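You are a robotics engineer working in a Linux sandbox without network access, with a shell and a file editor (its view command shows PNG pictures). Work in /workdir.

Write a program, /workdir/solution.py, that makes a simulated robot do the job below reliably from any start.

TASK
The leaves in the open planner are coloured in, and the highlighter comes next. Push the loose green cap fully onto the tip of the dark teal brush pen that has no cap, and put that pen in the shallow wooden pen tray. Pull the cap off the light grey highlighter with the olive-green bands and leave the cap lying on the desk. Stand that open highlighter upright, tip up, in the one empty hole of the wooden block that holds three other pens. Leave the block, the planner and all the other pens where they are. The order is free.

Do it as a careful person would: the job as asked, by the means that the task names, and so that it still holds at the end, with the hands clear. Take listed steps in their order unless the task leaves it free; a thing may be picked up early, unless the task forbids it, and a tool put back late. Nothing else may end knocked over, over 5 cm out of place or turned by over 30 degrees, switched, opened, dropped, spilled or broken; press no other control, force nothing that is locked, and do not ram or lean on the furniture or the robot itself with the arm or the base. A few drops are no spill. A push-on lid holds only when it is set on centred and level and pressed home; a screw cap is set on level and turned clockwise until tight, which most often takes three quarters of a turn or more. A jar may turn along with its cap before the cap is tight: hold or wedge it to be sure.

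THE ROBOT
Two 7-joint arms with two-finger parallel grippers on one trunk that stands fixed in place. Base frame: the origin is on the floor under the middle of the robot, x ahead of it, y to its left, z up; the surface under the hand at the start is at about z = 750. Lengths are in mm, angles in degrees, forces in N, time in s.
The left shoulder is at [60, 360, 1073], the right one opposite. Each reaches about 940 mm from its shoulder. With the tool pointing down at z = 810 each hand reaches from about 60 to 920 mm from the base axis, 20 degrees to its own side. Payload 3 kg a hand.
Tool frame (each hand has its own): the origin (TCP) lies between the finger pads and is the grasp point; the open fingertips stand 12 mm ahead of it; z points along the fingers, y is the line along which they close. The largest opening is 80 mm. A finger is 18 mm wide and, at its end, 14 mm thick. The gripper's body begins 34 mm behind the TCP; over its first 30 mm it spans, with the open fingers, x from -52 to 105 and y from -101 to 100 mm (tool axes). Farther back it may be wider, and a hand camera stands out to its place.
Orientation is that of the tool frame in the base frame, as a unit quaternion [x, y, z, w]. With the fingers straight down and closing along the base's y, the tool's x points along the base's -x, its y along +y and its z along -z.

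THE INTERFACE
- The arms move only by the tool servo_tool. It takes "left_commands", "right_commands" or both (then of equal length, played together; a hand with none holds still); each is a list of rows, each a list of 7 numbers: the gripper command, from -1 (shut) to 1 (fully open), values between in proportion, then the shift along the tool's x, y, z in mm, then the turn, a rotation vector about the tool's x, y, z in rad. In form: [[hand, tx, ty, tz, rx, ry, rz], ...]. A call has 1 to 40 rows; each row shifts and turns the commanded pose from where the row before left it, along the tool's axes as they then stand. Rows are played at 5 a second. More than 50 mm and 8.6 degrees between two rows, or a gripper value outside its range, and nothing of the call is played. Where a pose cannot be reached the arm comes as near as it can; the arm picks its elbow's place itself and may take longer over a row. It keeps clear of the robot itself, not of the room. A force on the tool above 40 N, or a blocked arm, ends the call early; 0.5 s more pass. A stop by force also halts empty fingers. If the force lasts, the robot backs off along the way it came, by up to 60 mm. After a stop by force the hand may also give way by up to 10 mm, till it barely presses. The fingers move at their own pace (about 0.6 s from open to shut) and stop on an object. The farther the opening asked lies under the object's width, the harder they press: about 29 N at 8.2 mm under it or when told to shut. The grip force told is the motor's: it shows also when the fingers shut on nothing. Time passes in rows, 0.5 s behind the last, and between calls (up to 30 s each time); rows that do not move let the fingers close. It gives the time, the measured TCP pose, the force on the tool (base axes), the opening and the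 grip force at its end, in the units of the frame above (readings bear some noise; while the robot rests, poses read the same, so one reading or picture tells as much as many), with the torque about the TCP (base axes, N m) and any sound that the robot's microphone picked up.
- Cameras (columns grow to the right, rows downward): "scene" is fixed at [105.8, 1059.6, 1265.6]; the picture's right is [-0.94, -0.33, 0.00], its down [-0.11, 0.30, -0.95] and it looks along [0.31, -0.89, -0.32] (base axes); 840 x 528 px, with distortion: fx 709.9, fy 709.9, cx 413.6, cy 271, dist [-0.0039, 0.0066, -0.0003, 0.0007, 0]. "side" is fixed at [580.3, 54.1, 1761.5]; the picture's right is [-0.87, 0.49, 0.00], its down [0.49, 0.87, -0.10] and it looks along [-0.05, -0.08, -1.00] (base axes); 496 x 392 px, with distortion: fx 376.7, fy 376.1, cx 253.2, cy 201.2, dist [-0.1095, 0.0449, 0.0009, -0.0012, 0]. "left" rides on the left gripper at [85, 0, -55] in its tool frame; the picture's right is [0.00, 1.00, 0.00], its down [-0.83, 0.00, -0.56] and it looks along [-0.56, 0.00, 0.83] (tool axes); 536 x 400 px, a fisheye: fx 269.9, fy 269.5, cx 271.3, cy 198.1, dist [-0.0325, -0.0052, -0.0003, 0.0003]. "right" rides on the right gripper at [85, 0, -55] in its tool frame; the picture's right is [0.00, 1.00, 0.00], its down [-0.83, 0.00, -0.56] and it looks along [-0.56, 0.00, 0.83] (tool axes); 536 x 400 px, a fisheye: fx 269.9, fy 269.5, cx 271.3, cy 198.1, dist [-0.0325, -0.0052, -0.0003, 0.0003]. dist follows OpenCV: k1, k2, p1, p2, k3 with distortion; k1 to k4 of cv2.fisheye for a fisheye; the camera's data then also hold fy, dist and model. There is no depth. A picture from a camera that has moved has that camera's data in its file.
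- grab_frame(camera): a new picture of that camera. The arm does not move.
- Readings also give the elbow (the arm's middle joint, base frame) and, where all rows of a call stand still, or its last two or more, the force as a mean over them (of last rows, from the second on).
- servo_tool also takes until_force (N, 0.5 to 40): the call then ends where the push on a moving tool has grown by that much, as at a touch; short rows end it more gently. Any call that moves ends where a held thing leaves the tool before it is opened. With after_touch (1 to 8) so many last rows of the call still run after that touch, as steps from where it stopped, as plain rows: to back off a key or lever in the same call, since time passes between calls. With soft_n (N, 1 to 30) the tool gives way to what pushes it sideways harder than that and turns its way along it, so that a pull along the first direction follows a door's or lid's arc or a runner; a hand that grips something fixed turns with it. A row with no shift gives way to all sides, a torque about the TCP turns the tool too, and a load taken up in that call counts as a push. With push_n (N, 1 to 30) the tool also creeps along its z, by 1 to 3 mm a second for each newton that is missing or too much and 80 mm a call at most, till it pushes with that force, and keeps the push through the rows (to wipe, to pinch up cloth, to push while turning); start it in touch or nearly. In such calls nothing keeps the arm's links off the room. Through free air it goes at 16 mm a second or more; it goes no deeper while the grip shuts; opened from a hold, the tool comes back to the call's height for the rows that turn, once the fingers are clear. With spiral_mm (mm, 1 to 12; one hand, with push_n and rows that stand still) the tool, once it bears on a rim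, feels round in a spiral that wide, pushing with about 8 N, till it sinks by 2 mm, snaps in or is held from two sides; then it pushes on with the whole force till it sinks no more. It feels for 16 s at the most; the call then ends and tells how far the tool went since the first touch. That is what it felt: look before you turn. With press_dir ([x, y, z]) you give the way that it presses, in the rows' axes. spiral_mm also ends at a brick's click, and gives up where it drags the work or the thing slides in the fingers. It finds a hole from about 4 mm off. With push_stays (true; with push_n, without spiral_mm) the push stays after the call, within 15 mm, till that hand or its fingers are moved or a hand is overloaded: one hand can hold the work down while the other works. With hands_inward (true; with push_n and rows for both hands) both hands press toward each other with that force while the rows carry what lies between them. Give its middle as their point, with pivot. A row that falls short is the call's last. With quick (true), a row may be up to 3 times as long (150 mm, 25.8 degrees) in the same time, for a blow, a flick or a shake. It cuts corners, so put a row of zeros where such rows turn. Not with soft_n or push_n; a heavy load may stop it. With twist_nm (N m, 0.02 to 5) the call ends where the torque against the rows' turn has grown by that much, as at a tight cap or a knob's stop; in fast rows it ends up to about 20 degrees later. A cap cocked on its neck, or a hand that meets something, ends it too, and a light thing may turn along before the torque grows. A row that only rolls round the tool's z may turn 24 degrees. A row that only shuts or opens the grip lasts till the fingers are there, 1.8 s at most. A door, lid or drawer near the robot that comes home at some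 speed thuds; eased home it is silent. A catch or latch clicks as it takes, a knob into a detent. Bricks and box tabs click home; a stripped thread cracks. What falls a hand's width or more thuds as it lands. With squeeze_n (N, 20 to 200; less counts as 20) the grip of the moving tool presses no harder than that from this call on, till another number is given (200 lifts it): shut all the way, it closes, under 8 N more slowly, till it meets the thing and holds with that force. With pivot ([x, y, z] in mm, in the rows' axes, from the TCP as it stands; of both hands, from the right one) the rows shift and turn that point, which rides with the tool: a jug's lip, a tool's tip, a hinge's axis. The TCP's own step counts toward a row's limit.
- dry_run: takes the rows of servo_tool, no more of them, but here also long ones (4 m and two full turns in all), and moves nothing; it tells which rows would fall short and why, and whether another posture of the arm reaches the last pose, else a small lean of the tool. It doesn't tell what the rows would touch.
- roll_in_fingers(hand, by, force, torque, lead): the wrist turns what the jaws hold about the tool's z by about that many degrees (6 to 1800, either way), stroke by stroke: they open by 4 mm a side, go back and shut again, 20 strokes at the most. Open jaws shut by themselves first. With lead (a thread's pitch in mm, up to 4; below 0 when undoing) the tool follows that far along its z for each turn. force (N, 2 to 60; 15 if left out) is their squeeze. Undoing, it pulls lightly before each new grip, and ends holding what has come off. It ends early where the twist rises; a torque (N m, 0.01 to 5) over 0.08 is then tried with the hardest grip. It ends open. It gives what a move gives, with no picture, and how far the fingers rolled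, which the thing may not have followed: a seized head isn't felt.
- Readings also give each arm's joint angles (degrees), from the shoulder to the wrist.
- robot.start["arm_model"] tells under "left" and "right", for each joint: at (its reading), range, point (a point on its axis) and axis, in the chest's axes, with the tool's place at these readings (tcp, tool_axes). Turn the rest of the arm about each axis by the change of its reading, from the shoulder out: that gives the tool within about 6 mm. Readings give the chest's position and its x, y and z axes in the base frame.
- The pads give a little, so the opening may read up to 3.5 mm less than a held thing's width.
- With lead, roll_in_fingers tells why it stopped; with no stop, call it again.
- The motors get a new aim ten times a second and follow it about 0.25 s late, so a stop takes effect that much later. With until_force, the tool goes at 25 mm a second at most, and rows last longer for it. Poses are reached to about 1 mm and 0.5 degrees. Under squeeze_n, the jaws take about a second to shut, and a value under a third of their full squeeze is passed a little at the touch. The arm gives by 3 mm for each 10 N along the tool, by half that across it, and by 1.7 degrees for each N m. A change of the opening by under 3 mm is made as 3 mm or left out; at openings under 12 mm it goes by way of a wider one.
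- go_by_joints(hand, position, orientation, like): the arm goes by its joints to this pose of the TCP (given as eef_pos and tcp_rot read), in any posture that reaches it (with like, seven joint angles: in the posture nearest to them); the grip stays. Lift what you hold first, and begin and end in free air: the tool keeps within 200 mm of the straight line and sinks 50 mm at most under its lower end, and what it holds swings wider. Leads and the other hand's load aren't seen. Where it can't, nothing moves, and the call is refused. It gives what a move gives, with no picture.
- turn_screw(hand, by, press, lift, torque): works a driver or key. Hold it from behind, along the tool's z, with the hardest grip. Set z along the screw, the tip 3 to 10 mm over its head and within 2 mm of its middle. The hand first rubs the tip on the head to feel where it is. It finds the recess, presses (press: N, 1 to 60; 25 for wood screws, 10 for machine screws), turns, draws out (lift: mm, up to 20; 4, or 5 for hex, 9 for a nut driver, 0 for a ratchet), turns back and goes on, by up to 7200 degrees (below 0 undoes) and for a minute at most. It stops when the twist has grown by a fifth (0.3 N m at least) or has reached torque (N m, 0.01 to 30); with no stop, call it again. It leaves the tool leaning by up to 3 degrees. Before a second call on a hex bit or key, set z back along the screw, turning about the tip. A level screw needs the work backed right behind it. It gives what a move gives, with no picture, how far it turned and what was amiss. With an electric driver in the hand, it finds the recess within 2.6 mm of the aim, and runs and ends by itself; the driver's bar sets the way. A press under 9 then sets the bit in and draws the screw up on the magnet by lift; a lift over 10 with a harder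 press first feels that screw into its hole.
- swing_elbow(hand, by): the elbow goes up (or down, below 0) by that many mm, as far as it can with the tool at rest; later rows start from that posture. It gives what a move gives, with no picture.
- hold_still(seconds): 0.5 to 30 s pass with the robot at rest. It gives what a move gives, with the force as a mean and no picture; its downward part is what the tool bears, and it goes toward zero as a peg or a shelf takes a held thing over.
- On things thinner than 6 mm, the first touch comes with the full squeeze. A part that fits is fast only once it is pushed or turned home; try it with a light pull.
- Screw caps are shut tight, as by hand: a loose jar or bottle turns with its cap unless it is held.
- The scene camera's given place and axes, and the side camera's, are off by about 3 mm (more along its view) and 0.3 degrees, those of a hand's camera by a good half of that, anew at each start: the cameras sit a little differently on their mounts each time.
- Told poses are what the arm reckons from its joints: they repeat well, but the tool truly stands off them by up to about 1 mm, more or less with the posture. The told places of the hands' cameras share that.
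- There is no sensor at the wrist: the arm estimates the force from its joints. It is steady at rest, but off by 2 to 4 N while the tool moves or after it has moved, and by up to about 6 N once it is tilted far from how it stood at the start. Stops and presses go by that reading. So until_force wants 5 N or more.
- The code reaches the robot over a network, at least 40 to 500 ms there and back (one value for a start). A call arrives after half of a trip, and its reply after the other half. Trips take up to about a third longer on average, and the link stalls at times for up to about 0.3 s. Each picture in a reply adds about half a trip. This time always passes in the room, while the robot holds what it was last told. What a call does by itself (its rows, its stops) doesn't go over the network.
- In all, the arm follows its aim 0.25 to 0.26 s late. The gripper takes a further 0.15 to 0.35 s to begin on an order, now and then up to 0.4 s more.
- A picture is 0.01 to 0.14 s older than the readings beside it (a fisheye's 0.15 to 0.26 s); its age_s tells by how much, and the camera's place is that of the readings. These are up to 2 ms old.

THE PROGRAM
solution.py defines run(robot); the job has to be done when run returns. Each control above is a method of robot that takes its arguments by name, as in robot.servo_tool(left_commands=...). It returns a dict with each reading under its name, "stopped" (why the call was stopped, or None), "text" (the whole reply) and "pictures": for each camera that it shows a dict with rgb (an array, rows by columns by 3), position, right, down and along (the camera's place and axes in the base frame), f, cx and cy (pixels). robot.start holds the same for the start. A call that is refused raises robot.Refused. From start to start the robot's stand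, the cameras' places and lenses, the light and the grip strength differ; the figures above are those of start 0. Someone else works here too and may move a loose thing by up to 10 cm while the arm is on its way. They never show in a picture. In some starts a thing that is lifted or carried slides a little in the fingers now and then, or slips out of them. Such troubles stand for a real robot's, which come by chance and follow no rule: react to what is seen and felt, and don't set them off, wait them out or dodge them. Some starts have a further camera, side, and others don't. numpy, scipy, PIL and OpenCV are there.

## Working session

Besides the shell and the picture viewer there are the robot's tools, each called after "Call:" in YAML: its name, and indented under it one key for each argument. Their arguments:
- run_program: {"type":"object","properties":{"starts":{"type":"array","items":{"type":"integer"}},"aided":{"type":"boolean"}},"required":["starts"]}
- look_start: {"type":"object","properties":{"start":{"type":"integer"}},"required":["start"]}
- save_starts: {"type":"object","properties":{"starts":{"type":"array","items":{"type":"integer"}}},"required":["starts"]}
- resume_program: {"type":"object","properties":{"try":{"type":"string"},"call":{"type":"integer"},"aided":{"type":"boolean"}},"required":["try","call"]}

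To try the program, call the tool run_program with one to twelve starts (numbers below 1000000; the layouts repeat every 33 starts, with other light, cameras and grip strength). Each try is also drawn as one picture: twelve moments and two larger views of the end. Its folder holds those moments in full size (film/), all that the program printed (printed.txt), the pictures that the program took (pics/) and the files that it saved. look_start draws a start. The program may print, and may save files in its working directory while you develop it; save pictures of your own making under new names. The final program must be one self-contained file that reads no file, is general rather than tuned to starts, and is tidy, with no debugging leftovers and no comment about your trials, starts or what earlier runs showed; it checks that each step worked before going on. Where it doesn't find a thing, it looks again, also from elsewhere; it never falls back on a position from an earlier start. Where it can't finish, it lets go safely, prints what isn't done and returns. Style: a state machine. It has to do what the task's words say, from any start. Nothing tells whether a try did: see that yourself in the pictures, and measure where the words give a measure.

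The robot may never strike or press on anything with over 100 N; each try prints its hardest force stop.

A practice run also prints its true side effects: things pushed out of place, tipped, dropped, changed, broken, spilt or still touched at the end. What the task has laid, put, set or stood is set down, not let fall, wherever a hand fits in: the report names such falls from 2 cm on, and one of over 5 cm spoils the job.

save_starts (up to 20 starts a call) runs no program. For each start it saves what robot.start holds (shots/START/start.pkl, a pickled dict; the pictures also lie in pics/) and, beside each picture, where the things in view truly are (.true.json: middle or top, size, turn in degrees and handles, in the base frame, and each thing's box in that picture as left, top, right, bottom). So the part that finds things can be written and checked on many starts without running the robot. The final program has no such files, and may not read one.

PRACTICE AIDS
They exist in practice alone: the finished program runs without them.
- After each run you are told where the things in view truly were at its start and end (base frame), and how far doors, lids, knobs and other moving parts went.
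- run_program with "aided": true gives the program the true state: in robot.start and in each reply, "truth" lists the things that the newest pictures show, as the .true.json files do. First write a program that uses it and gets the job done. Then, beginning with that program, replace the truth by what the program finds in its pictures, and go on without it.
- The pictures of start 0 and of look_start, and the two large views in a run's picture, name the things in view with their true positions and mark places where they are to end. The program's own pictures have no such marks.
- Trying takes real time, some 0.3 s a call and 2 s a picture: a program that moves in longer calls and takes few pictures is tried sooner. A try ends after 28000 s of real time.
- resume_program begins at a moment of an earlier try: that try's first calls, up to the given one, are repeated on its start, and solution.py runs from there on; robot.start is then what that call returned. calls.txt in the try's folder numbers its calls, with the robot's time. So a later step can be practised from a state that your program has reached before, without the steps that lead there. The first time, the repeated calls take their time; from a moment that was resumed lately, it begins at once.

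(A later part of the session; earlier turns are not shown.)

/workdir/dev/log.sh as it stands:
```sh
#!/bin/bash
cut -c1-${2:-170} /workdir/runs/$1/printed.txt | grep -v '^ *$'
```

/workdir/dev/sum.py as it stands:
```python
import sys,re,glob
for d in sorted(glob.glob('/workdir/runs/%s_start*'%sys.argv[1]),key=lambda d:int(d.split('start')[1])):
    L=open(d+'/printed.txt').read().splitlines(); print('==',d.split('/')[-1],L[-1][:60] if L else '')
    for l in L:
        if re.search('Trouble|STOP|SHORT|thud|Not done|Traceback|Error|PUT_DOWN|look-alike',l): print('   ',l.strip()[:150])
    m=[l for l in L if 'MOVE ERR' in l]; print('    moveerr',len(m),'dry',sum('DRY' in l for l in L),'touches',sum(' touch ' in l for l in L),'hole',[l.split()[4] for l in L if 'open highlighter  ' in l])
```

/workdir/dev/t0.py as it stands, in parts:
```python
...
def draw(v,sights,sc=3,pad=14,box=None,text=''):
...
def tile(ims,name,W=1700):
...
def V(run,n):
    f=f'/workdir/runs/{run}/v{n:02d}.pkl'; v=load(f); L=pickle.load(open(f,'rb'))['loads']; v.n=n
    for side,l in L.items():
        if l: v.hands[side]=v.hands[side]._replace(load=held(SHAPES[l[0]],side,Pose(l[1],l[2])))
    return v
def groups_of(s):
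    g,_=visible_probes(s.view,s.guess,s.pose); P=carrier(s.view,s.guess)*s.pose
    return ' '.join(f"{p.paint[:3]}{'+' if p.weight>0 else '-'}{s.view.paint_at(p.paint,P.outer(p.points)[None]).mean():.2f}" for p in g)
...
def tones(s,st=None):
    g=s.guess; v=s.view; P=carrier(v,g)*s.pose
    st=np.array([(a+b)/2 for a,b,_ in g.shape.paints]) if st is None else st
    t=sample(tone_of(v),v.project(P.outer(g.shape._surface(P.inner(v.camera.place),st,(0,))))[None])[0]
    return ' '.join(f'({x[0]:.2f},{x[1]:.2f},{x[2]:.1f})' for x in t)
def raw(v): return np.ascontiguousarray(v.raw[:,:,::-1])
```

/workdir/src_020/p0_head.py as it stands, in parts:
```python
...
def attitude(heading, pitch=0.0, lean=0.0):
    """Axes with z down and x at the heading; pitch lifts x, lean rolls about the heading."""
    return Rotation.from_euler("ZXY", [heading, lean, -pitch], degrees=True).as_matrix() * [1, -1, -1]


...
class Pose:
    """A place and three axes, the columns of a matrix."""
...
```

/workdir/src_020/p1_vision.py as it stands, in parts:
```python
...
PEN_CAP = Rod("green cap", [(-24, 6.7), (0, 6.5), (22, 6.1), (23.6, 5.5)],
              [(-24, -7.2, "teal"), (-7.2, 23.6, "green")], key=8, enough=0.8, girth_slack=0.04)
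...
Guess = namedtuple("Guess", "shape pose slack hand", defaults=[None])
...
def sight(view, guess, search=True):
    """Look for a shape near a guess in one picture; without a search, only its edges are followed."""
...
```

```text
truly, at the start (base frame, mm): sage brush pen middle [768.0, -154.0, 767.0], turned 13.0 degrees; pen tray top [450.0, -200.0, 755.0], turned -90.0 degrees; olive highlighter middle [418.0, 50.0, 756.0], turned -90.0 degrees; marker stand's hole top [520.0, 206.0, 754.0], turned 90.0 degrees; blush highlighter cap middle [521.0, 180.0, 872.0], turned -180.0 degrees; sepia fineliner cap middle [521.0, 154.0, 872.0], turned -180.0 degrees; black fineliner cap middle [521.0, 128.0, 872.0], turned -180.0 degrees; brick pen cap middle [520.0, -217.0, 761.0], turned -90.0 degrees; mist pen cap middle [522.0, -197.0, 761.0], turned -90.0 degrees; blush highlighter middle [520.0, 180.0, 816.0], turned -180.0 degrees; sepia fineliner middle [520.0, 154.0, 816.0], turned -180.0 degrees; rose brush pen middle [717.0, -267.0, 755.0], turned 154.0 degrees; cocoa pen cap middle [521.0, -176.0, 761.0], turned -90.0 degrees; black fineliner middle [520.0, 128.0, 816.0], turned -180.0 degrees; sky pen cap middle [520.0, -156.0, 761.0], turned -90.0 degrees; plum pen cap middle [522.0, -135.0, 761.0], turned -90.0 degrees
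truly, at the end (base frame, mm): sage brush pen middle [454.0, -271.0, 761.0], turned 105.0 degrees; pen tray top [450.0, -200.0, 755.0], turned -90.0 degrees; olive highlighter middle [519.0, 207.0, 816.0], turned 0.0 degrees; marker stand's hole top [520.0, 206.0, 754.0], turned 90.0 degrees; olive highlighter cap middle [642.0, -252.0, 755.0], turned 90.0 degrees; rose brush pen middle [717.0, -267.0, 755.0], turned 154.0 degrees; black fineliner cap middle [521.0, 128.0, 872.0], turned 180.0 degrees; sepia fineliner cap middle [521.0, 154.0, 872.0], turned 180.0 degrees; rose pen cap middle [751.0, -199.0, 756.0], turned 154.0 degrees; brick pen cap middle [520.0, -217.0, 761.0], turned -90.0 degrees; blush highlighter cap middle [521.0, 180.0, 872.0], turned 180.0 degrees; mist pen cap middle [522.0, -196.0, 761.0], turned -90.0 degrees; cocoa pen cap middle [521.0, -176.0, 761.0], turned -90.0 degrees; binder clip lever middle [702.0, 131.0, 765.0], turned to 32.5 degrees (shut 0.0, open 67.0); sky pen cap middle [520.0, -155.0, 761.0], turned -90.0 degrees; left calendar page middle [727.0, 66.0, 762.0], its own corners [[609.0, 96.0, 764.0], [653.0, -34.0, 759.0], [847.0, 35.0, 759.0], [799.0, 164.0, 764.0]], 100% lying open
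truly, parts that move: binder clip lever turns from 0 (shut) to 67 (open) degrees: 32.9 at the start, 32.2 to 32.9 on the way, 32.2 at the end; binder clip lever turns from 0 (shut) to 68 (open) degrees: 31.4 at the start, 31.4 to 31.4 on the way, 31.4 at the end; planner cover turns from 0 (shut) to 180 (open) degrees: 177.9 at the start, 177.9 to 177.9 on the way, 177.9 at the end; binder clip lever turns from 0 (shut) to 67 (open) degrees: 32.4 at the start, 32.4 to 33.3 on the way, 32.5 at the end
5.7 c120 touch left True at [519.2 213.1 835.8] off [0.  0.1 5.6]
    267.4 c121 jaws left 23 22.8 0.0
    see  v39r open highlighter  0.76/1.0 [519.3 206.6 815. ] az26 el87 err[ 0.3 -0.4 -1. ]
269.4 c123 WITHDRAW
                                                                                                                                                                                                                                                                                                                                                                                                                                                                                                                                                                                                                                                                                                                                                                                                                                                                                                                                                                                                                                                                                                                                                                                                                                                                                                                                                                                                                                                                                                                                                                                                                                                                                                                                              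                                                                                                                                                                                                                                                                                                                                                                                                                                                                                                                                          
END 277.9 c125 {} ['lay_cap', 'mate', 'press', 'stand', 'stow', 'uncap', 'withdraw']

start 47: the program ran to its end; ended at 307 s after 126 calls; force stops 0; side effects: none; picture: runs/021_start47/film.png
truly, at the start (base frame, mm): sage brush pen middle [768.0, -104.0, 767.0], turned 13.0 degrees; pen tray top [450.0, -150.0, 755.0], turned -90.0 degrees; olive highlighter middle [418.0, 100.0, 756.0], turned -90.0 degrees; marker stand's hole top [520.0, 256.0, 754.0], turned 90.0 degrees; sepia fineliner cap middle [521.0, 204.0, 872.0], turned 180.0 degrees; black fineliner cap middle [521.0, 178.0, 872.0], turned 180.0 degrees; blush highlighter cap middle [521.0, 230.0, 872.0], turned 180.0 degrees; sepia fineliner middle [520.0, 204.0, 816.0], turned 180.0 degrees; rose brush pen middle [717.0, -217.0, 755.0], turned 154.0 degrees; black fineliner middle [520.0, 178.0, 816.0], turned 180.0 degrees; blush highlighter middle [520.0, 230.0, 816.0], turned 180.0 degrees; brick pen cap middle [520.0, -167.0, 761.0], turned -90.0 degrees; mist pen cap middle [522.0, -147.0, 761.0], turned -90.0 degrees; cocoa pen cap middle [521.0, -126.0, 761.0], turned -90.0 degrees; rose pen cap middle [751.0, -149.0, 756.0], turned 154.0 degrees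; sky pen cap middle [520.0, -106.0, 761.0], turned -90.0 degrees
truly, at the end (base frame, mm): sage brush pen middle [455.0, -222.0, 761.0], turned 105.0 degrees; pen tray top [450.0, -150.0, 755.0], turned -90.0 degrees; olive highlighter middle [521.0, 258.0, 816.0], turned 1.0 degrees; marker stand's hole top [520.0, 258.0, 754.0], turned 90.0 degrees; olive highlighter cap middle [645.0, -252.0, 755.0], turned 87.0 degrees; rose brush pen middle [717.0, -217.0, 755.0], turned 154.0 degrees; black fineliner cap middle [521.0, 180.0, 872.0], turned 180.0 degrees; sepia fineliner cap middle [521.0, 206.0, 872.0], turned 180.0 degrees; eraser middle [580.0, -420.0, 756.0], turned -70.0 degrees; brick pen cap middle [520.0, -167.0, 761.0], turned -90.0 degrees; rose pen cap middle [751.0, -149.0, 756.0], turned 154.0 degrees; left calendar page middle [727.0, 116.0, 762.0], its own corners [[609.0, 146.0, 764.0], [653.0, 16.0, 759.0], [847.0, 84.0, 759.0], [799.0, 214.0, 764.0]], 100% lying open; blush highlighter cap middle [521.0, 232.0, 872.0], turned 180.0 degrees; mist pen cap middle [522.0, -147.0, 761.0], turned -90.0 degrees; planner cover middle [726.0, 118.0, 757.0], turned to 177.9 degrees (shut 0.0, open 180.0); binder clip lever middle [701.0, 181.0, 765.0], turned to 32.3 degrees (shut 0.0, open 67.0)
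truly, parts that move: binder clip lever turns from 0 (shut) to 67 (open) degrees: 32.9 at the start, 32.8 to 34.1 on the way, 33.6 at the end; planner cover turns from 0 (shut) to 180 (open) degrees: 177.9 at the start, 177.9 to 177.9 on the way, 177.9 at the end; binder clip lever turns from 0 (shut) to 68 (open) degrees: 31.4 at the start, 31.4 to 31.4 on the way, 31.4 at the end; binder clip lever turns from 0 (shut) to 67 (open) degrees: 32.9 at the start, 32.3 to 32.9 on the way, 32.3 at the end; label printer's power key slides from 0 (shut) to 2 (open) mm: -0 at the start, -0 to -0 on the way, -0 at the end
 c121 touch left True at [519.8 264.1 837.6] off [-0.2  0.8  4.3]
    294.5 c122 jaws left 23 23.1 0.1
    see  v39r open highlighter  0.73/1.0 [521.6 255.9 817.2] az28 el87 err[ 0.6 -2.1  1.2]
296.7 c124 WITHDRAW
                                                                                                                                                                                                                                                                                                                                                                                                                                                                                                                                                                                                                                                                                                                                                                                                                                                                                                                                                                                                                                                                                                                                                                                                                                                                                                                                                                                                                                                                                                                                                                                                                          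                                                                                                                                                                                                                                                                                                                                                                                                                                                                                                                                                                                                                                                              
END 306.4 c126 {} ['lay_cap', 'mate', 'press', 'stand', 'stow', 'uncap', 'withdraw']

start 48: the program ran to its end; ended at 510 s after 218 calls; force stops 0; side effects: none; picture: runs/021_start48/film.png
truly, at the start (base frame, mm): sage brush pen middle [768.0, -154.0, 767.0], turned 13.0 degrees; pen tray top [450.0, -200.0, 755.0], turned -90.0 degrees; olive highlighter middle [418.0, 50.0, 756.0], turned -90.0 degrees; marker stand's hole top [520.0, 206.0, 754.0], turned 90.0 degrees; blush highlighter cap middle [521.0, 180.0, 872.0], turned -180.0 degrees; sepia fineliner cap middle [521.0, 154.0, 872.0], turned -180.0 degrees; black fineliner cap middle [521.0, 128.0, 872.0], turned -180.0 degrees; brick pen cap middle [520.0, -217.0, 761.0], turned -90.0 degrees; mist pen cap middle [522.0, -197.0, 761.0], turned -90.0 degrees; cocoa pen cap middle [521.0, -176.0, 761.0], turned -90.0 degrees; sky pen cap middle [520.0, -156.0, 761.0], turned -90.0 degrees; plum pen cap middle [522.0, -135.0, 761.0], turned -90.0 degrees; rose brush pen middle [717.0, -267.0, 755.0], turned 154.0 degrees; coral pen cap middle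 [521.0, -115.0, 761.0], turned -90.0 degrees; blush highlighter middle [520.0, 180.0, 816.0], turned -180.0 degrees; sepia fineliner middle [520.0, 154.0, 816.0], turned -180.0 degrees
truly, at the end (base frame, mm): sage brush pen middle [631.0, -244.0, 755.0], turned -170.0 degrees; pen tray top [450.0, -200.0, 755.0], turned -90.0 degrees; olive highlighter middle [520.0, 206.0, 816.0], turned 0.0 degrees; marker stand's hole top [520.0, 206.0, 754.0], turned 90.0 degrees; olive highlighter cap middle [669.0, -243.0, 755.0], turned -171.0 degrees; rose brush pen middle [717.0, -267.0, 755.0], turned 154.0 degrees; sage pen cap middle [578.0, -215.0, 756.0], turned 149.0 degrees; black fineliner cap middle [521.0, 128.0, 872.0], turned 180.0 degrees; sepia fineliner cap middle [521.0, 154.0, 872.0], turned 180.0 degrees; rose pen cap middle [751.0, -199.0, 756.0], turned 154.0 degrees; brick pen cap middle [520.0, -217.0, 761.0], turned -90.0 degrees; blush highlighter cap middle [521.0, 180.0, 872.0], turned 180.0 degrees; mist pen cap middle [522.0, -197.0, 761.0], turned -90.0 degrees; cocoa pen cap middle [521.0, -176.0, 761.0], turned -90.0 degrees; binder clip lever middle [702.0, 130.0, 765.0], turned to 31.9 degrees (shut 0.0, open 67.0); sky pen cap middle [520.0, -156.0, 761.0], turned -90.0 degrees
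truly, parts that move: binder clip lever turns from 0 (shut) to 67 (open) degrees: 32.9 at the start, 32.1 to 34.1 on the way, 34.1 at the end; binder clip lever turns from 0 (shut) to 68 (open) degrees: 31.4 at the start, 31.4 to 31.4 on the way, 31.4 at the end; planner cover turns from 0 (shut) to 180 (open) degrees: 177.9 at the start, 177.9 to 177.9 on the way, 177.9 at the end; binder clip lever turns from 0 (shut) to 67 (open) degrees: 32.3 at the start, 31.9 to 34.1 on the way, 31.9 at the end; binder clip lever turns from 0 (shut) to 67 (open) degrees: 31.9 at the start, 31.9 to 31.9 on the way, 31.9 at the end; binder clip lever turns from 0 (shut) to 68 (open) degrees: 31.4 at the start, 31.4 to 31.4 on the way, 31.4 at the end; label printer's power key slides from 0 (shut) to 2 (open) mm: -0 at the start, -0 to -0 on the way, -0 at the end; print key slides from 0 (shut) to 2 (open) mm: -0 at the start, -0 to -0 on the way, -0 at the end
r open highlighter  0.66/1.0 [521.3 205.1 812.5] az24 el87 err[ 1.3 -0.9 -3.5]
501.4 c216 WITHDRAW
Not done: set the green cap on the brush pen
Not done: push the green cap home
Not done: lay the brush pen in the tray
                                                                                                                                                                                                                                                                                                                                                                                                                                                                                                                                                                                                                                                                                                                                                                                                                                                                                                                                                                                                                                                                                                                                                                                                                                                                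                                                                                                                                                                                                                                                                                                                                                                                                                                                                                                                                                                                                                                                                                                                                                                                                                                                                                                                                                                                                                        
END 510.3 c218 {'mate': 8, 'uncap': 1} ['lay_cap', 'stand', 'uncap', 'withdraw']

start 49: the program ran to its end; ended at 290 s after 126 calls; force stops 0; side effects: none; picture: runs/021_start49/film.png
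truly, at the start (base frame, mm): sage brush pen middle [768.0, -104.0, 767.0], turned 13.0 degrees; pen tray top [450.0, -150.0, 755.0], turned -90.0 degrees; olive highlighter middle [418.0, 100.0, 756.0], turned -90.0 degrees; marker stand's hole top [520.0, 256.0, 754.0], turned 90.0 degrees; blush highlighter cap middle [521.0, 230.0, 872.0], turned -180.0 degrees; sepia fineliner cap middle [521.0, 204.0, 872.0], turned -180.0 degrees; black fineliner cap middle [521.0, 178.0, 872.0], turned -180.0 degrees; brick pen cap middle [520.0, -167.0, 761.0], turned -90.0 degrees; mist pen cap middle [522.0, -147.0, 761.0], turned -90.0 degrees; cocoa pen cap middle [521.0, -126.0, 761.0], turned -90.0 degrees; sky pen cap middle [520.0, -106.0, 761.0], turned -90.0 degrees; plum pen cap middle [522.0, -85.0, 761.0], turned -90.0 degrees; coral pen cap middle [521.0, -65.0, 761.0], turned -90.0 degrees; pen tray middle [450.0, -150.0, 758.0], turned -90.0 degrees; blush highlighter middle [520.0, 230.0, 816.0], turned -180.0 degrees; brick brush pen middle [445.0, -167.0, 760.0], turned -90.0 degrees
truly, at the end (base frame, mm): sage brush pen middle [454.0, -219.0, 761.0], turned 106.0 degrees; pen tray top [450.0, -150.0, 755.0], turned -90.0 degrees; olive highlighter middle [518.0, 255.0, 816.0], turned -1.0 degrees; marker stand's hole top [519.0, 256.0, 754.0], turned 90.0 degrees; olive highlighter cap middle [640.0, -252.0, 755.0], turned 90.0 degrees; rose brush pen middle [717.0, -217.0, 755.0], turned 154.0 degrees; black fineliner cap middle [521.0, 178.0, 872.0], turned -180.0 degrees; sepia fineliner cap middle [521.0, 204.0, 872.0], turned -180.0 degrees; eraser middle [580.0, -420.0, 756.0], turned -70.0 degrees; brick pen cap middle [520.0, -167.0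, 761.0], turned -90.0 degrees; rose pen cap middle [751.0, -149.0, 756.0], turned 154.0 degrees; left calendar page middle [727.0, 116.0, 762.0], its own corners [[609.0, 146.0, 764.0], [653.0, 16.0, 759.0], [847.0, 85.0, 759.0], [799.0, 214.0, 764.0]], 100% lying open; blush highlighter cap middle [521.0, 230.0, 872.0], turned -180.0 degrees; mist pen cap middle [522.0, -146.0, 761.0], turned -90.0 degrees; planner cover middle [726.0, 118.0, 757.0], turned to 177.9 degrees (shut 0.0, open 180.0); binder clip lever middle [701.0, 180.0, 765.0], turned to 32.2 degrees (shut 0.0, open 67.0)
truly, parts that move: binder clip lever turns from 0 (shut) to 67 (open) degrees: 32.9 at the start, 32.6 to 33.7 on the way, 32.6 at the end; planner cover turns from 0 (shut) to 180 (open) degrees: 177.9 at the start, 177.9 to 177.9 on the way, 177.9 at the end; binder clip lever turns from 0 (shut) to 68 (open) degrees: 31.4 at the start, 31.4 to 31.4 on the way, 31.4 at the end; binder clip lever turns from 0 (shut) to 67 (open) degrees: 32.9 at the start, 32.2 to 33.3 on the way, 32.2 at the end; label printer's power key slides from 0 (shut) to 2 (open) mm: -0 at the start, -0 to -0 on the way, -0 at the end
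 c121 touch left True at [519.6 263.  836.9] off [-0.1 -1.   5.5]
    279.0 c122 jaws left 23 23.1 0.0
    see  v39r open highlighter  0.72/1.0 [518.5 251.5 814.4] az26 el85 err[ 0.5 -3.5 -1.6]
280.9 c124 WITHDRAW
                                                                                                                                                                                                                                                                                                                                                                                                                                                                                                                                                                                                                                                                                                                                                                                                                                                                                                                                                                                                                                                                                                                                                                                                                                                                                                                                                                                                                                                                                                                                                                                                                                                                                                                                                                                                                                                                                                                                                                                                                                                                                                                                                                                                                                                                          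              
END 290.2 c126 {} ['lay_cap', 'mate', 'press', 'stand', 'stow', 'uncap', 'withdraw']

start 50: the program ran to its end; ended at 275 s after 125 calls; force stops 0; side effects: none; picture: runs/021_start50/film.png
truly, at the start (base frame, mm): sage brush pen middle [768.0, -154.0, 767.0], turned 13.0 degrees; pen tray top [450.0, -200.0, 755.0], turned -90.0 degrees; olive highlighter middle [418.0, 50.0, 756.0], turned -90.0 degrees; marker stand's hole top [520.0, 206.0, 754.0], turned 90.0 degrees; sepia fineliner cap middle [521.0, 154.0, 872.0], turned -180.0 degrees; blush highlighter cap middle [521.0, 180.0, 872.0], turned -180.0 degrees; black fineliner cap middle [521.0, 128.0, 872.0], turned -180.0 degrees; sepia fineliner middle [520.0, 154.0, 816.0], turned -180.0 degrees; blush highlighter middle [520.0, 180.0, 816.0], turned -180.0 degrees; black fineliner middle [520.0, 128.0, 816.0], turned -180.0 degrees; marker stand middle [520.0, 167.0, 779.0], turned 90.0 degrees; brick pen cap middle [520.0, -217.0, 761.0], turned -90.0 degrees; eraser middle [580.0, -470.0, 756.0], turned -70.0 degrees; rose brush pen middle [717.0, -267.0, 755.0], turned 154.0 degrees; mist pen cap middle [522.0, -197.0, 761.0], turned -90.0 degrees; cocoa pen cap middle [521.0, -176.0, 761.0], turned -90.0 degrees
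truly, at the end (base frame, mm): sage brush pen middle [455.0, -270.0, 761.0], turned 105.0 degrees; pen tray top [450.0, -200.0, 755.0], turned -90.0 degrees; olive highlighter middle [519.0, 208.0, 816.0], turned -1.0 degrees; marker stand's hole top [520.0, 207.0, 754.0], turned 90.0 degrees; olive highlighter cap middle [641.0, -252.0, 755.0], turned 90.0 degrees; rose brush pen middle [717.0, -267.0, 755.0], turned 154.0 degrees; black fineliner cap middle [521.0, 129.0, 872.0], turned -180.0 degrees; sepia fineliner cap middle [521.0, 155.0, 872.0], turned -180.0 degrees; rose pen cap middle [751.0, -199.0, 756.0], turned 154.0 degrees; brick pen cap middle [520.0, -217.0, 761.0], turned -90.0 degrees; blush highlighter cap middle [521.0, 181.0, 872.0], turned -180.0 degrees; mist pen cap middle [522.0, -196.0, 761.0], turned -90.0 degrees; cocoa pen cap middle [521.0, -176.0, 761.0], turned -90.0 degrees; binder clip lever middle [701.0, 131.0, 765.0], turned to 32.4 degrees (shut 0.0, open 67.0); sky pen cap middle [520.0, -155.0, 761.0], turned -90.0 degrees; left calendar page middle [727.0, 66.0, 762.0], its own corners [[609.0, 96.0, 764.0], [653.0, -34.0, 759.0], [847.0, 35.0, 759.0], [799.0, 164.0, 764.0]], 100% lying open
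truly, parts that move: binder clip lever turns from 0 (shut) to 67 (open) degrees: 32.9 at the start, 32.8 to 34.2 on the way, 33.7 at the end; binder clip lever turns from 0 (shut) to 68 (open) degrees: 31.4 at the start, 31.4 to 31.4 on the way, 31.4 at the end; planner cover turns from 0 (shut) to 180 (open) degrees: 177.9 at the start, 177.9 to 177.9 on the way, 177.9 at the end; binder clip lever turns from 0 (shut) to 67 (open) degrees: 32.8 at the start, 32.4 to 32.8 on the way, 32.4 at the end
 c120 touch left True at [518.7 217.9 835.4] off [-1.   1.4  5.5]
    264.2 c121 jaws left 23 22.7 0.2
    see  v39r open highlighter  0.72/1.0 [519.3 205.4 816.6] az21 el87 err[ 0.3 -2.6  0.6]
266.2 c123 WITHDRAW
                                                                                                                                                                                                                                                                                                                                                                                                                                                                                                                                                                                                                                                                                                                                                                                                                                                                                                                                                                                                                                                                                                                                                                                                                                                                                                                                                                                                                                                                                                                                                                                                                                                                                                                                              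                                                                                                                                                                                                                                                                                                                                                                                                                                                                                                                                          
END 274.8 c125 {} ['lay_cap', 'mate', 'press', 'stand', 'stow', 'uncap', 'withdraw']

start 51: the program ran to its end; ended at 424 s after 163 calls; force stops 0; side effects: none; picture: runs/021_start51/film.png
truly, at the start (base frame, mm): sage brush pen middle [768.0, -104.0, 767.0], turned 13.0 degrees; pen tray top [450.0, -150.0, 755.0], turned -90.0 degrees; olive highlighter middle [418.0, 100.0, 756.0], turned -90.0 degrees; marker stand's hole top [520.0, 256.0, 754.0], turned 90.0 degrees; sepia fineliner cap middle [521.0, 204.0, 872.0], turned 180.0 degrees; black fineliner cap middle [521.0, 178.0, 872.0], turned 180.0 degrees; blush highlighter cap middle [521.0, 230.0, 872.0], turned 180.0 degrees; sepia fineliner middle [520.0, 204.0, 816.0], turned 180.0 degrees; black fineliner middle [520.0, 178.0, 816.0], turned 180.0 degrees; blush highlighter middle [520.0, 230.0, 816.0], turned 180.0 degrees; rose brush pen middle [717.0, -217.0, 755.0], turned 154.0 degrees; brick pen cap middle [520.0, -167.0, 761.0], turned -90.0 degrees; mist pen cap middle [522.0, -147.0, 761.0], turned -90.0 degrees; cocoa pen cap middle [521.0, -126.0, 761.0], turned -90.0 degrees; sky pen cap middle [520.0, -106.0, 761.0], turned -90.0 degrees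; rose pen cap middle [751.0, -149.0, 756.0], turned 154.0 degrees
truly, at the end (base frame, mm): sage brush pen middle [456.0, -222.0, 761.0], turned 105.0 degrees; pen tray top [450.0, -150.0, 755.0], turned -90.0 degrees; olive highlighter middle [519.0, 259.0, 816.0], turned 0.0 degrees; marker stand's hole top [520.0, 258.0, 754.0], turned 90.0 degrees; olive highlighter cap middle [642.0, -253.0, 755.0], turned 89.0 degrees; rose brush pen middle [717.0, -217.0, 755.0], turned 154.0 degrees; black fineliner cap middle [521.0, 180.0, 872.0], turned -180.0 degrees; sepia fineliner cap middle [521.0, 206.0, 872.0], turned 180.0 degrees; eraser middle [580.0, -420.0, 756.0], turned -70.0 degrees; brick pen cap middle [520.0, -167.0, 761.0], turned -90.0 degrees; rose pen cap middle [751.0, -149.0, 756.0], turned 154.0 degrees; left calendar page middle [727.0, 116.0, 762.0], its own corners [[609.0, 146.0, 764.0], [653.0, 16.0, 759.0], [847.0, 84.0, 759.0], [799.0, 213.0, 764.0]], 100% lying open; blush highlighter cap middle [521.0, 232.0, 872.0], turned -180.0 degrees; planner cover middle [726.0, 118.0, 757.0], turned to 177.9 degrees (shut 0.0, open 180.0); mist pen cap middle [522.0, -147.0, 761.0], turned -90.0 degrees; binder clip lever middle [702.0, 180.0, 765.0], turned to 32.5 degrees (shut 0.0, open 67.0)
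truly, parts that move: binder clip lever turns from 0 (shut) to 67 (open) degrees: 32.9 at the start, 32.2 to 32.9 on the way, 32.2 at the end; planner cover turns from 0 (shut) to 180 (open) degrees: 177.9 at the start, 177.9 to 177.9 on the way, 177.9 at the end; binder clip lever turns from 0 (shut) to 68 (open) degrees: 31.4 at the start, 31.4 to 31.4 on the way, 31.4 at the end; binder clip lever turns from 0 (shut) to 67 (open) degrees: 32.9 at the start, 32.2 to 33.7 on the way, 32.5 at the end; binder clip lever turns from 0 (shut) to 67 (open) degrees: 33.8 at the start, 32.1 to 33.8 on the way, 32.1 at the end; label printer's power key slides from 0 (shut) to 2 (open) mm: -0 at the start, -0 to -0 on the way, -0 at the end; print key slides from 0 (shut) to 2 (open) mm: -0 at the start, -0 to -0 on the way, -0 at the end; cassette flap turns from 0 (shut) to 110 (open) degrees: -0 at the start, -0 to -0 on the way, -0 at the end
ch left True at [519.9 269.2 838.8] off [-0.4  1.9  6.1]
    411.5 c159 jaws left 23 22.6 0.0
    see  v48r open highlighter  0.55/1.0 [521.6 259.  813.2] az33 el89 err[ 2.6  0.  -2.8]
413.8 c161 WITHDRAW
                                                                                                                                                                                                                                                                                                                                                                                                                                                                                                                                                                                                                                                                                                                                                                                                                                                                                                                                                                                                                                                                                                                                                                                                                                                                                        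                                                                                                                                                                                                                                                                                                                                                                                                                                                                                                                                                                                                                                                                                                                                                                                                                                                                                                                                                                                                
END 423.8 c163 {'mate': 2} ['lay_cap', 'mate', 'press', 'stand', 'stow', 'uncap', 'withdraw']
```

```bash
cd /workdir && python3 dev/sum.py 021; dev/log.sh 021_start48 150 | head -150
```

```text
== 021_start40 END 291.4 c125 {} ['lay_cap', 'mate', 'press', 'stand', 'sto
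    moveerr 0 dry 0 touches 12 hole ['0.69/1.0']
== 021_start41 END 272.6 c126 {} ['lay_cap', 'mate', 'press', 'stand', 'sto
    moveerr 0 dry 0 touches 12 hole ['0.73/1.0']
== 021_start42 END 353.9 c153 {'mate': 1} ['lay_cap', 'mate', 'press', 'sta
    heard: thud
    75.1 c34 STOP stopped in row 40 (left hand): the held thing left the tool; the commanded pose is now the measured one [[0.9, 0.1, -2.6], [-1.5, 2.6, 1
    Trouble while trying to set the green cap on the brush pen: the left hand has lost its load
    moveerr 1 dry 1 touches 13 hole ['0.63/1.0']
== 021_start43 END 281.3 c125 {} ['lay_cap', 'mate', 'press', 'stand', 'sto
    moveerr 0 dry 0 touches 12 hole ['0.55/1.0']
== 021_start44 END 346.7 c139 {'mate': 1} ['lay_cap', 'mate', 'press', 'sta
    heard: thud
    82.2 c33 STOP stopped in row 21 (left hand): the held thing left the tool; the commanded pose is now the measured one [[-0.6, 0.9, 1.1], [-1.1, 1.0, 1
    Trouble while trying to set the green cap on the brush pen: the left hand has lost its load
    moveerr 0 dry 0 touches 13 hole ['0.76/1.0']
== 021_start45 END 314.8 c127 {} ['lay_cap', 'mate', 'press', 'stand', 'sto
    moveerr 1 dry 1 touches 12 hole ['0.55/1.0']
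== 021_start46 END 277.9 c125 {} ['lay_cap', 'mate', 'press', 'stand', 'sto
    (look-alike) [439.5 -95.7 763.9]
    moveerr 0 dry 0 touches 12 hole ['0.76/1.0']
== 021_start47 END 306.4 c126 {} ['lay_cap', 'mate', 'press', 'stand', 'sto
    moveerr 0 dry 0 touches 12 hole ['0.73/1.0']
== 021_start48 END 510.3 c218 {'mate': 8, 'uncap': 1} ['lay_cap', 'stand', 
    heard: thud
    104.1 c45 STOP stopped in row 3 (left hand): the held thing left the tool; the commanded pose is now the measured one [[-1.9, -1.6, -0.6]]
    Trouble while trying to set the green cap on the brush pen: the left hand has lost its load
    116.1 c48 PUT_DOWN right
    164.5 c71 PUT_DOWN right
    heard: thud
    247.3 c110 STOP stopped in row 6 (left hand): the held thing left the tool; the commanded pose is now the measured one [[-0.5, -2.6, 0.1], [-1.8, 1.3,
    Trouble while trying to set the green cap on the brush pen: the left hand has lost its load
    Trouble while trying to set the green cap on the brush pen: the green cap does not show under the hand
    Trouble while trying to set the green cap on the brush pen: the green cap does not show under the hand
    Trouble while trying to set the green cap on the brush pen: the green cap does not show under the hand
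    Trouble while trying to set the green cap on the brush pen: the green cap does not show under the hand
    346.5 c149 PUT_DOWN right
    Not done: set the green cap on the brush pen
    Not done: push the green cap home
    Not done: lay the brush pen in the tray
    moveerr 0 dry 0 touches 13 hole ['0.66/1.0']
== 021_start49 END 290.2 c126 {} ['lay_cap', 'mate', 'press', 'stand', 'sto
    moveerr 0 dry 0 touches 12 hole ['0.72/1.0']
== 021_start50 END 274.8 c125 {} ['lay_cap', 'mate', 'press', 'stand', 'sto
    moveerr 1 dry 0 touches 12 hole ['0.72/1.0']
== 021_start51 END 423.8 c163 {'mate': 2} ['lay_cap', 'mate', 'press', 'sta
    heard: thud
    81.7 c33 STOP stopped in row 25 (left hand): the held thing left the tool; the commanded pose is now the measured one [[-0.9, 0.2, -0.6], [0.7, -1.4, 
    Trouble while trying to set the green cap on the brush pen: the left hand has lost its load
    heard: thud
    131.4 c53 STOP stopped in row 9 (left hand): the held thing left the tool; the commanded pose is now the measured one [[-0.6, 0.9, 1.0]]
    Trouble while trying to set the green cap on the brush pen: the left hand has lost its load
    moveerr 1 dry 0 touches 15 hole ['0.55/1.0']
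  0.0 c0 SURVEY brush pen
    scan v02r brush pen         0.84/1.0 [ 769.7 -153.2  757.2] az88 el-3 err[ 1.7  0.8 -9.8]
    scan v02r brush pen         0.72/1.0 [ 767.8 -159.   759.4] az-90 el0 err[-0.2 -5.  -7.6]
    scan v03l brush pen         0.80/1.0 [ 771.4 -173.2  754.1] az98 el7 err[  3.4 -19.2 -12.9]
    scan v04r brush pen         0.93/1.0 [ 768.6 -152.4  756.9] az95 el1 err[  0.6   1.6 -10.1]
    scan v03l green cap         0.95/1.0 [667.1  -8.  761.2] az60 el-2
    scan v04r green cap         0.97/1.0 [669.   -1.5 759.2] az61 el-1
    scan v01l highlighter       0.83/1.0 [414.1  46.6 757.7] az180 el-0 err[-3.9 -3.4  1.7]
    scan v02r highlighter       0.85/1.0 [416.5  46.9 755.9] az175 el-6 err[-1.5 -3.1 -0.1]
    scan v02r pen tray          0.84/1.0 [ 447.8 -201.4  745.3] az-0 el0
    scan v02r pen tray          0.84/1.0 [ 447.8 -201.4  745.3] az180 el-0
    scan v01l wooden block      0.88/1.0 [516.9 165.7 749.9] az90 el-0
    scan v01l wooden block      0.74/1.0 [516.9 164.8 750.1] az-89 el0
    scan v02r wooden block      0.88/0.9 [517.3 160.7 750. ] az-90 el-0
    scan v02r wooden block      0.78/0.9 [517.4 160.  750.2] az90 el-0
  5.9 c6 FETCH brush pen right
    scan v05r brush pen         0.95/1.0 [ 766.4 -152.   754.5] az98 el3 err[ -1.6   2.  -12.5]
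    see  v05r brush pen         0.95/1.0 [ 766.4 -151.9  754. ] az98 el3 err[ -1.6   2.1 -13. ]
    see  v06r brush pen         0.88/1.0 [ 767.  -156.6  757.6] az98 el7 err[-1.  -2.6 -9.4]
    see  v07r brush pen         0.82/1.0 [ 767.1 -154.8  760.8] az98 el8 err[-0.9 -0.8 -6.2]
     45.1 c16 touch right True at [ 762.8 -122.6  777.5] off [ 0.6 -1.2 12.3]
     47.5 c17 jaws right 0 9.2 34.1
    see  v08r brush pen*        0.96/0.5 [-32.8  -0.9  12.3] az-0 el-3 err[-1.1  0.5 -6. ]
    fuse brush pen [-32.9  -0.2  10. ] az-0 el-3  err[-0.3  0.3 -3.8]
 49.5 c19 FETCH green cap left
    scan v09l green cap         0.96/1.0 [668.9   1.3 761.7] az61 el2 err[-1.1  2.3 -5.3]
    see  v09l green cap         0.96/1.0 [668.9   1.2 761.4] az61 el0 err[-1.1  2.2 -5.6]
    see  v10l green cap         0.96/1.0 [669.1   1.1 766.5] az61 el2 err[-0.9  2.1 -0.5]
    see  v11l green cap         0.97/1.0 [669.2   1.2 767.6] az61 el2 err[-0.8  2.2  0.6]
     72.5 c29 touch left True at [671.9   5.5 775.1] off [ 0.2 -0.1  8.7]
     74.8 c30 jaws left 0 11.8 34.0
    see  v12l green cap*        0.79/0.1 [-4.3 -1.7  8.2] az1 el-6 err[-0.8  2.9 -1.1]
    fuse green cap [-4.6 -0.3  6.6] az-0 el-0  err[0.2 1.9 0.5]
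 76.7 c32 MATE
    spot 0.0 [ 640. -250.  750.] az180 el0
    see  v13r brush pen*        0.99/0.5 [-33.8  -1.1  10.5] az0 el-0 err[ 0.6  4.4 -0.8]
    fuse brush pen [-33.4  -0.4  10.2] az0 el-0  err[ 1.   3.8 -0.4]
     93.6 c37 touch right True at [ 635.  -258.3  872.4] off [-0.3  0.5  9.9]
    see  v14l green cap*        0.86/0.2 [-2.5 -1.3  5.4] az-0 el0 err[1.1 1.7 4.3]
    see  v14l brush pen*        0.93/0.4 [-31.7   1.2   8.1] az0 el-0 err[2.1 0.2 0.7]
    see  v15r green cap*        0.97/0.8 [-4.3 -0.8  6. ] az-0 el3 err[0.6 1.1 2.5]
    see  v15r brush pen*        0.98/0.5 [-33.7  -1.1  11.9] az0 el-1 err[ 2.   4.7 -1.3]
    fuse green cap [-4.5 -0.8  5.3] az-0 el0  err[0.6 1.8 2.4]
    fuse brush pen [-32.9  -0.6   9.5] az0 el-1  err[ 1.2  2.3 -0.5]
    see  v16l green cap*        0.93/0.2 [-4.4 -1.2  6.2] az-0 el-0 err[1.4 1.5 1.9]
    see  v16l brush pen*        0.98/0.0 [-32.8   1.6  10.2] az0 el3 err[ 3.6  1.8 -0.4]
    see  v16l brush pen*        0.86/0.1 [-26.2  -1.7  14.5] az1 el-3 err[2.9 7.1 6.2]
    see  v16l brush pen*        0.00/0.0 [-31.3   1.5  10.3] az0 el4 err[3.6 1.9 1.1]
    see  v16l brush pen*        0.00/0.0 [-31.3   1.2   1.3] az0 el16 err[-1.1 -5.7  1.1]
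    see  v17r green cap*        0.93/0.6 [-6.4  0.2  4.4] az0 el3 err[-0.   3.3 -0.2]
    see  v17r brush pen*        0.97/0.5 [-33.9  -1.1  11.1] az0 el-0 err[ 1.8  3.9 -1.5]
    fuse green cap [-6.3 -0.8  4.7] az-0 el3  err[ 0.9  3.1 -0. ]
    fuse brush pen [-33.1  -0.5   9.4] az0 el-0  err[ 1.5  2.1 -0.8]
       heard: thud
       104.1 c45 STOP stopped in row 3 (left hand): the held thing left the tool; the commanded pose is now the measured one [[-1.9, -1.6, -0.6]]
Trouble while trying to set the green cap on the brush pen: the left hand has lost its load
106.9 c45 RECOVER
    108.9 c46 jaws left 13 13.0 0.0
116.1 c48 PUT_DOWN right
    spot 0.0 [ 640. -250.  750.] az180 el0
    see  v19r brush pen*        0.97/0.5 [-34.2  -1.1  11.4] az0 el-2 err[-0.4 -1.7 -4.7]
    fuse brush pen [-33.9  -0.6  10.2] az0 el-2  err[-0.4 -1.2 -3.5]
    spot 178.2 [ 631. -250.  750.] az100 el0
    134.9 c54 touch right True at [ 636.  -283.7  762.2] off [-0.4 -0.   5.8]
    138.2 c56 jaws right 22 22.2 0.1
    scan v20r brush pen         0.85/1.0 [ 631.6 -250.   750.9] az-80 el2 err[ 0.6 -0.  -4.1]
    scan v20r brush pen         0.74/1.0 [ 429.1 -198.9  759. ] az178 el-6 err[-201.9   51.1    4. ]
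    see  v20r brush pen         0.85/1.0 [ 631.8 -250.7  748.9] az-80 el-0 err[ 0.8 -0.7 -6.1]
142.6 c59 FETCH green cap right
    scan v21r green cap         0.85/1.0 [ 740.8 -341.4  755.9] az150 el5 err[-3.2 -0.4 -0.1]
    see  v21r green cap         0.14/1.0 [ 636.7 -255.7  758.3] az-151 el-1 err[-107.3   85.3    2.3]
    see  v22r green cap         0.90/1.0 [ 742.7 -341.9  752. ] az150 el4 err[-1.3 -0.9 -4. ]
    see  v23r green cap         0.69/1.0 [ 744.  -342.5  750. ] az149 el2 err[ 0.  -1.5 -6. ]
    160.6 c68 touch right True at [ 740.2 -340.3  762.5] off [ 0.5 -0.3 13.7]
    162.5 c69 jaws right 0 11.5 34.2
    see  v24r green cap*        0.94/0.2 [-3.6 -0.9  9.4] az0 el-1 err[-0.6 -0.9 -4.5]
    fuse green cap [-3.4 -0.2  7.7] az-0 el-1  err[-0.4 -0.3 -2.7]
164.5 c71 PUT_DOWN right
    spot 0.0 [ 586. -202.  750.] az180 el0
    see  v26r green cap*        0.94/0.2 [-4.2 -0.8  9.8] az-0 el-1 err[-0.9 -0.7 -5.1]
    fuse green cap [-3.1 -0.3  8.3] az-0 el-1  err[-1.6 -0.2 -3.3]
    spot 47.6 [ 583. -205.  750.] az100 el0
    180.7 c77 touch right True at [ 583.4 -208.   762.4] off [0.1 0.5 5.5]
    184.0 c79 jaws right 25 24.6 0.1
    scan v27r green cap         0.94/1.0 [ 584.  -201.   750.9] az-80 el4 err[ 2.  -1.  -5.1]
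    see  v27r green cap         0.94/1.0 [ 583.9 -200.8  750. ] az-80 el3 err[ 1.9 -0.8 -6. ]
190.2 c83 FETCH brush pen right
    scan v28r brush pen         0.85/1.0 [ 631.5 -250.3  750.4] az-80 el1 err[ 0.5 -0.3 -4.6]
    scan v28r brush pen         0.75/1.0 [ 428.1 -199.   758.5] az178 el-6 err[-202.9   51.     3.5]
    see  v28r brush pen         0.84/1.0 [ 631.7 -251.2  747.8] az-80 el-2 err[ 0.7 -1.2 -7.2]
    see  v29r brush pen         0.94/1.0 [ 631.  -247.8  746.6] az-80 el-1 err[-0.   2.2 -8.4]
    see  v30r brush pen         0.88/1.0 [ 631.  -248.3  748.8] az-80 el-1 err[ 0.   1.7 -6.2]
    205.6 c92 touch right True at [ 636.8 -281.8  762.3] off [-0.1 -0.  13.8]
    207.7 c93 jaws right 0 9.2 33.9
    see  v31r brush pen*        0.98/0.5 [-32.9  -0.9  11. ] az-0 el-0 err[ 0.8  1.2 -4.1]
    fuse brush pen [-33.   -0.2   9.1] az-0 el-0  err[ 0.1  1.1 -2.1]
209.7 c95 FETCH green cap left
    scan v32l green cap         0.94/1.0 [ 585.7 -201.2  755.1] az-79 el3 err[ 3.7 -1.2 -0.9]
    see  v32l green cap         0.95/1.0 [ 585.2 -199.9  749.9] az-79 el4 err[ 3.2  0.1 -6.1]
    see  v33l green cap         0.86/1.0 [ 584.3 -201.1  755.4] az-79 el1 err[ 2.3 -1.1 -0.6]
    see  v34l green cap         0.68/1.0 [ 584.5 -203.1  758.1] az-80 el4 err[ 2.5 -3.1  2.1]
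    243.5 c106 touch left True at [ 585.3 -208.7  762.8] off [-0.1 -0.6  5.8]
    245.3 c107 jaws left 0 12.0 33.4
    see  v35l green cap*        0.75/0.2 [-9.1 -1.6  4.9] az-0 el3 err[2.  0.  0.3]
    fuse green cap [-7.  -0.3  5.3] az0 el1  err[ 1.1 -2.3  0.1]
247.3 c109 MATE
    spot 0.0 [ 640. -250.  750.] az180 el0
       heard: thud
       247.3 c110 STOP stopped in row 6 (left hand): the held thing left the tool; the commanded pose is now the measured one [[-0.5, -2.6, 0.1], [-1.
Trouble while trying to set the green cap on the brush pen: the left hand has lost its load
251.5 c110 RECOVER
    253.7 c111 jaws left 13 13.0 0.0
263.9 c113 FETCH green cap left
    scan v36l green cap         0.84/1.0 [ 581.1 -216.5  754.8] az-119 el-0 err[ 3.1 -1.5 -1.2]
    see  v36l green cap         0.13/1.0 [ 583.3 -186.5  757.6] az-65 el-1 err[ 5.3 28.5  1.6]
    see  v37l green cap         0.53/1.0 [ 578.8 -217.   754.5] az-120 el-1 err[ 0.8 -2.  -1.5]
    see  v38l green cap         0.31/1.0 [ 576.6 -220.2  756.1] az-121 el-6 err[-1.4 -5.2  0.1]
Trouble while trying to set the green cap on the brush pen: the green cap does not show under the hand
292.1 c123 RECOVER
297.1 c124 FETCH green cap left
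    scan v39l green cap         0.86/1.0 [ 578.4 -218.7  755.2] az-120 el3 err[ 0.4 -3.7 -0.8]
    see  v39l green cap         0.85/1.0 [ 579.1 -217.7  750.8] az-120 el2 err[ 1.1 -2.7 -5.2]
    see  v40l green cap         0.56/1.0 [ 578.6 -216.8  754.6] az-120 el-0 err[ 0.6 -1.8 -1.4]
    see  v41l green cap         0.29/1.0 [ 576.8 -219.7  756.5] az-120 el-4 err[-1.2 -4.7  0.5]
Trouble while trying to set the green cap on the brush pen: the green cap does not show under the hand
309.9 c132 RECOVER
314.9 c133 FETCH green cap left
    scan v42l green cap         0.85/1.0 [ 578.5 -218.5  754.9] az-120 el3 err[ 0.5 -3.5 -1.1]
    see  v42l green cap         0.85/1.0 [ 579.  -217.8  751.8] az-120 el1 err[ 1.  -2.8 -4.2]
    see  v43l green cap         0.56/1.0 [ 578.3 -217.3  755.5] az-120 el1 err[ 0.3 -2.3 -0.5]
    see  v44l green cap         0.28/1.0 [ 578.7 -216.7  755.2] az-120 el1 err[ 0.7 -1.7 -0.8]
Trouble while trying to set the green cap on the brush pen: the green cap does not show under the hand
325.5 c140 RECOVER
330.5 c141 FETCH green cap left
    scan v45l green cap         0.86/1.0 [ 578.7 -218.6  755.1] az-120 el3 err[ 0.7 -3.6 -0.9]
    see  v45l green cap         0.86/1.0 [ 579.2 -218.   752.5] az-120 el2 err[ 1.2 -3.  -3.5]
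    see  v46l green cap         0.57/1.0 [ 578.5 -217.2  755.1] az-120 el1 err[ 0.5 -2.2 -0.9]
    see  v47l green cap         0.30/1.0 [ 578.  -217.7  756.2] az-120 el0 err[-0.  -2.7  0.2]
Trouble while trying to set the green cap on the brush pen: the green cap does not show under the hand
341.6 c148 RECOVER
346.5 c149 PUT_DOWN right
    spot 0.0 [ 640. -250.  750.] az180 el0
    see  v49r brush pen*        0.97/0.4 [-32.5  -1.1  15.1] az0 el-6 err[-0.7 -0.9 -3.1]
    fuse brush pen [-32.   -0.4  11.9] az0 el-7  err[-0.5 -0.2  0.1]
    spot 178.2 [ 631. -244.  750.] az100 el0
    361.7 c155 touch right True at [ 636.2 -276.5  763.4] off [-0.2  0.2  8.6]
    364.8 c157 jaws right 22 22.1 0.1
    scan v50r brush pen         0.87/1.0 [ 632. -243.  751.] az-80 el2 err[ 1.  1. -4.]
    scan v50r brush pen         0.73/1.0 [ 430.5 -199.7  761.2] az178 el-7 err[-200.5   44.3    6.2]
    see  v50r brush pen         0.87/1.0 [ 632.1 -243.4  749.6] az-80 el1 err[ 1.1  0.6 -5.4]
```

```bash
cd /workdir && cat > /tmp/a.py <<'EOF'
exec(open('/workdir/dev/t0.py').read())
ims=[]
for n in (36,37,38):
    v=V('021_start48',n); t=v.T['sage pen cap']
    s=sight(v,Guess(PEN_CAP,Pose(t['centre'],attitude(-120)),(4,3,8,0,4,3)))
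    print(n,s.score,groups_of(s),tones(s))
    ims.append(raw(v)); ims.append(draw(v,[s],sc=3,pad=40))
tile(ims,'a')
EOF
python3 /tmp/a.py
```

```text
36 0.8502434332262027 tea+0.98 tea-0.00 gre+0.84 gre-0.00 tea-0.00 gre-0.00 edg+0.89 thi-0.00 thi-0.15 (-0.33,-0.07,-0.4) (-0.10,0.33,-0.4)
37 0.5269777928481777 tea+0.26 tea-0.00 gre+0.47 gre-0.00 tea-0.00 gre-0.00 edg+0.95 thi-0.00 thi-0.15 (-0.15,0.02,-0.2) (-0.04,0.20,0.0)
38 0.2935745468944496 tea+0.00 tea-0.00 gre+0.30 gre-0.00 tea-0.00 gre-0.00 edg+0.95 thi-0.00 thi-0.46 (-0.10,0.05,-0.2) (-0.02,0.20,0.0)
```

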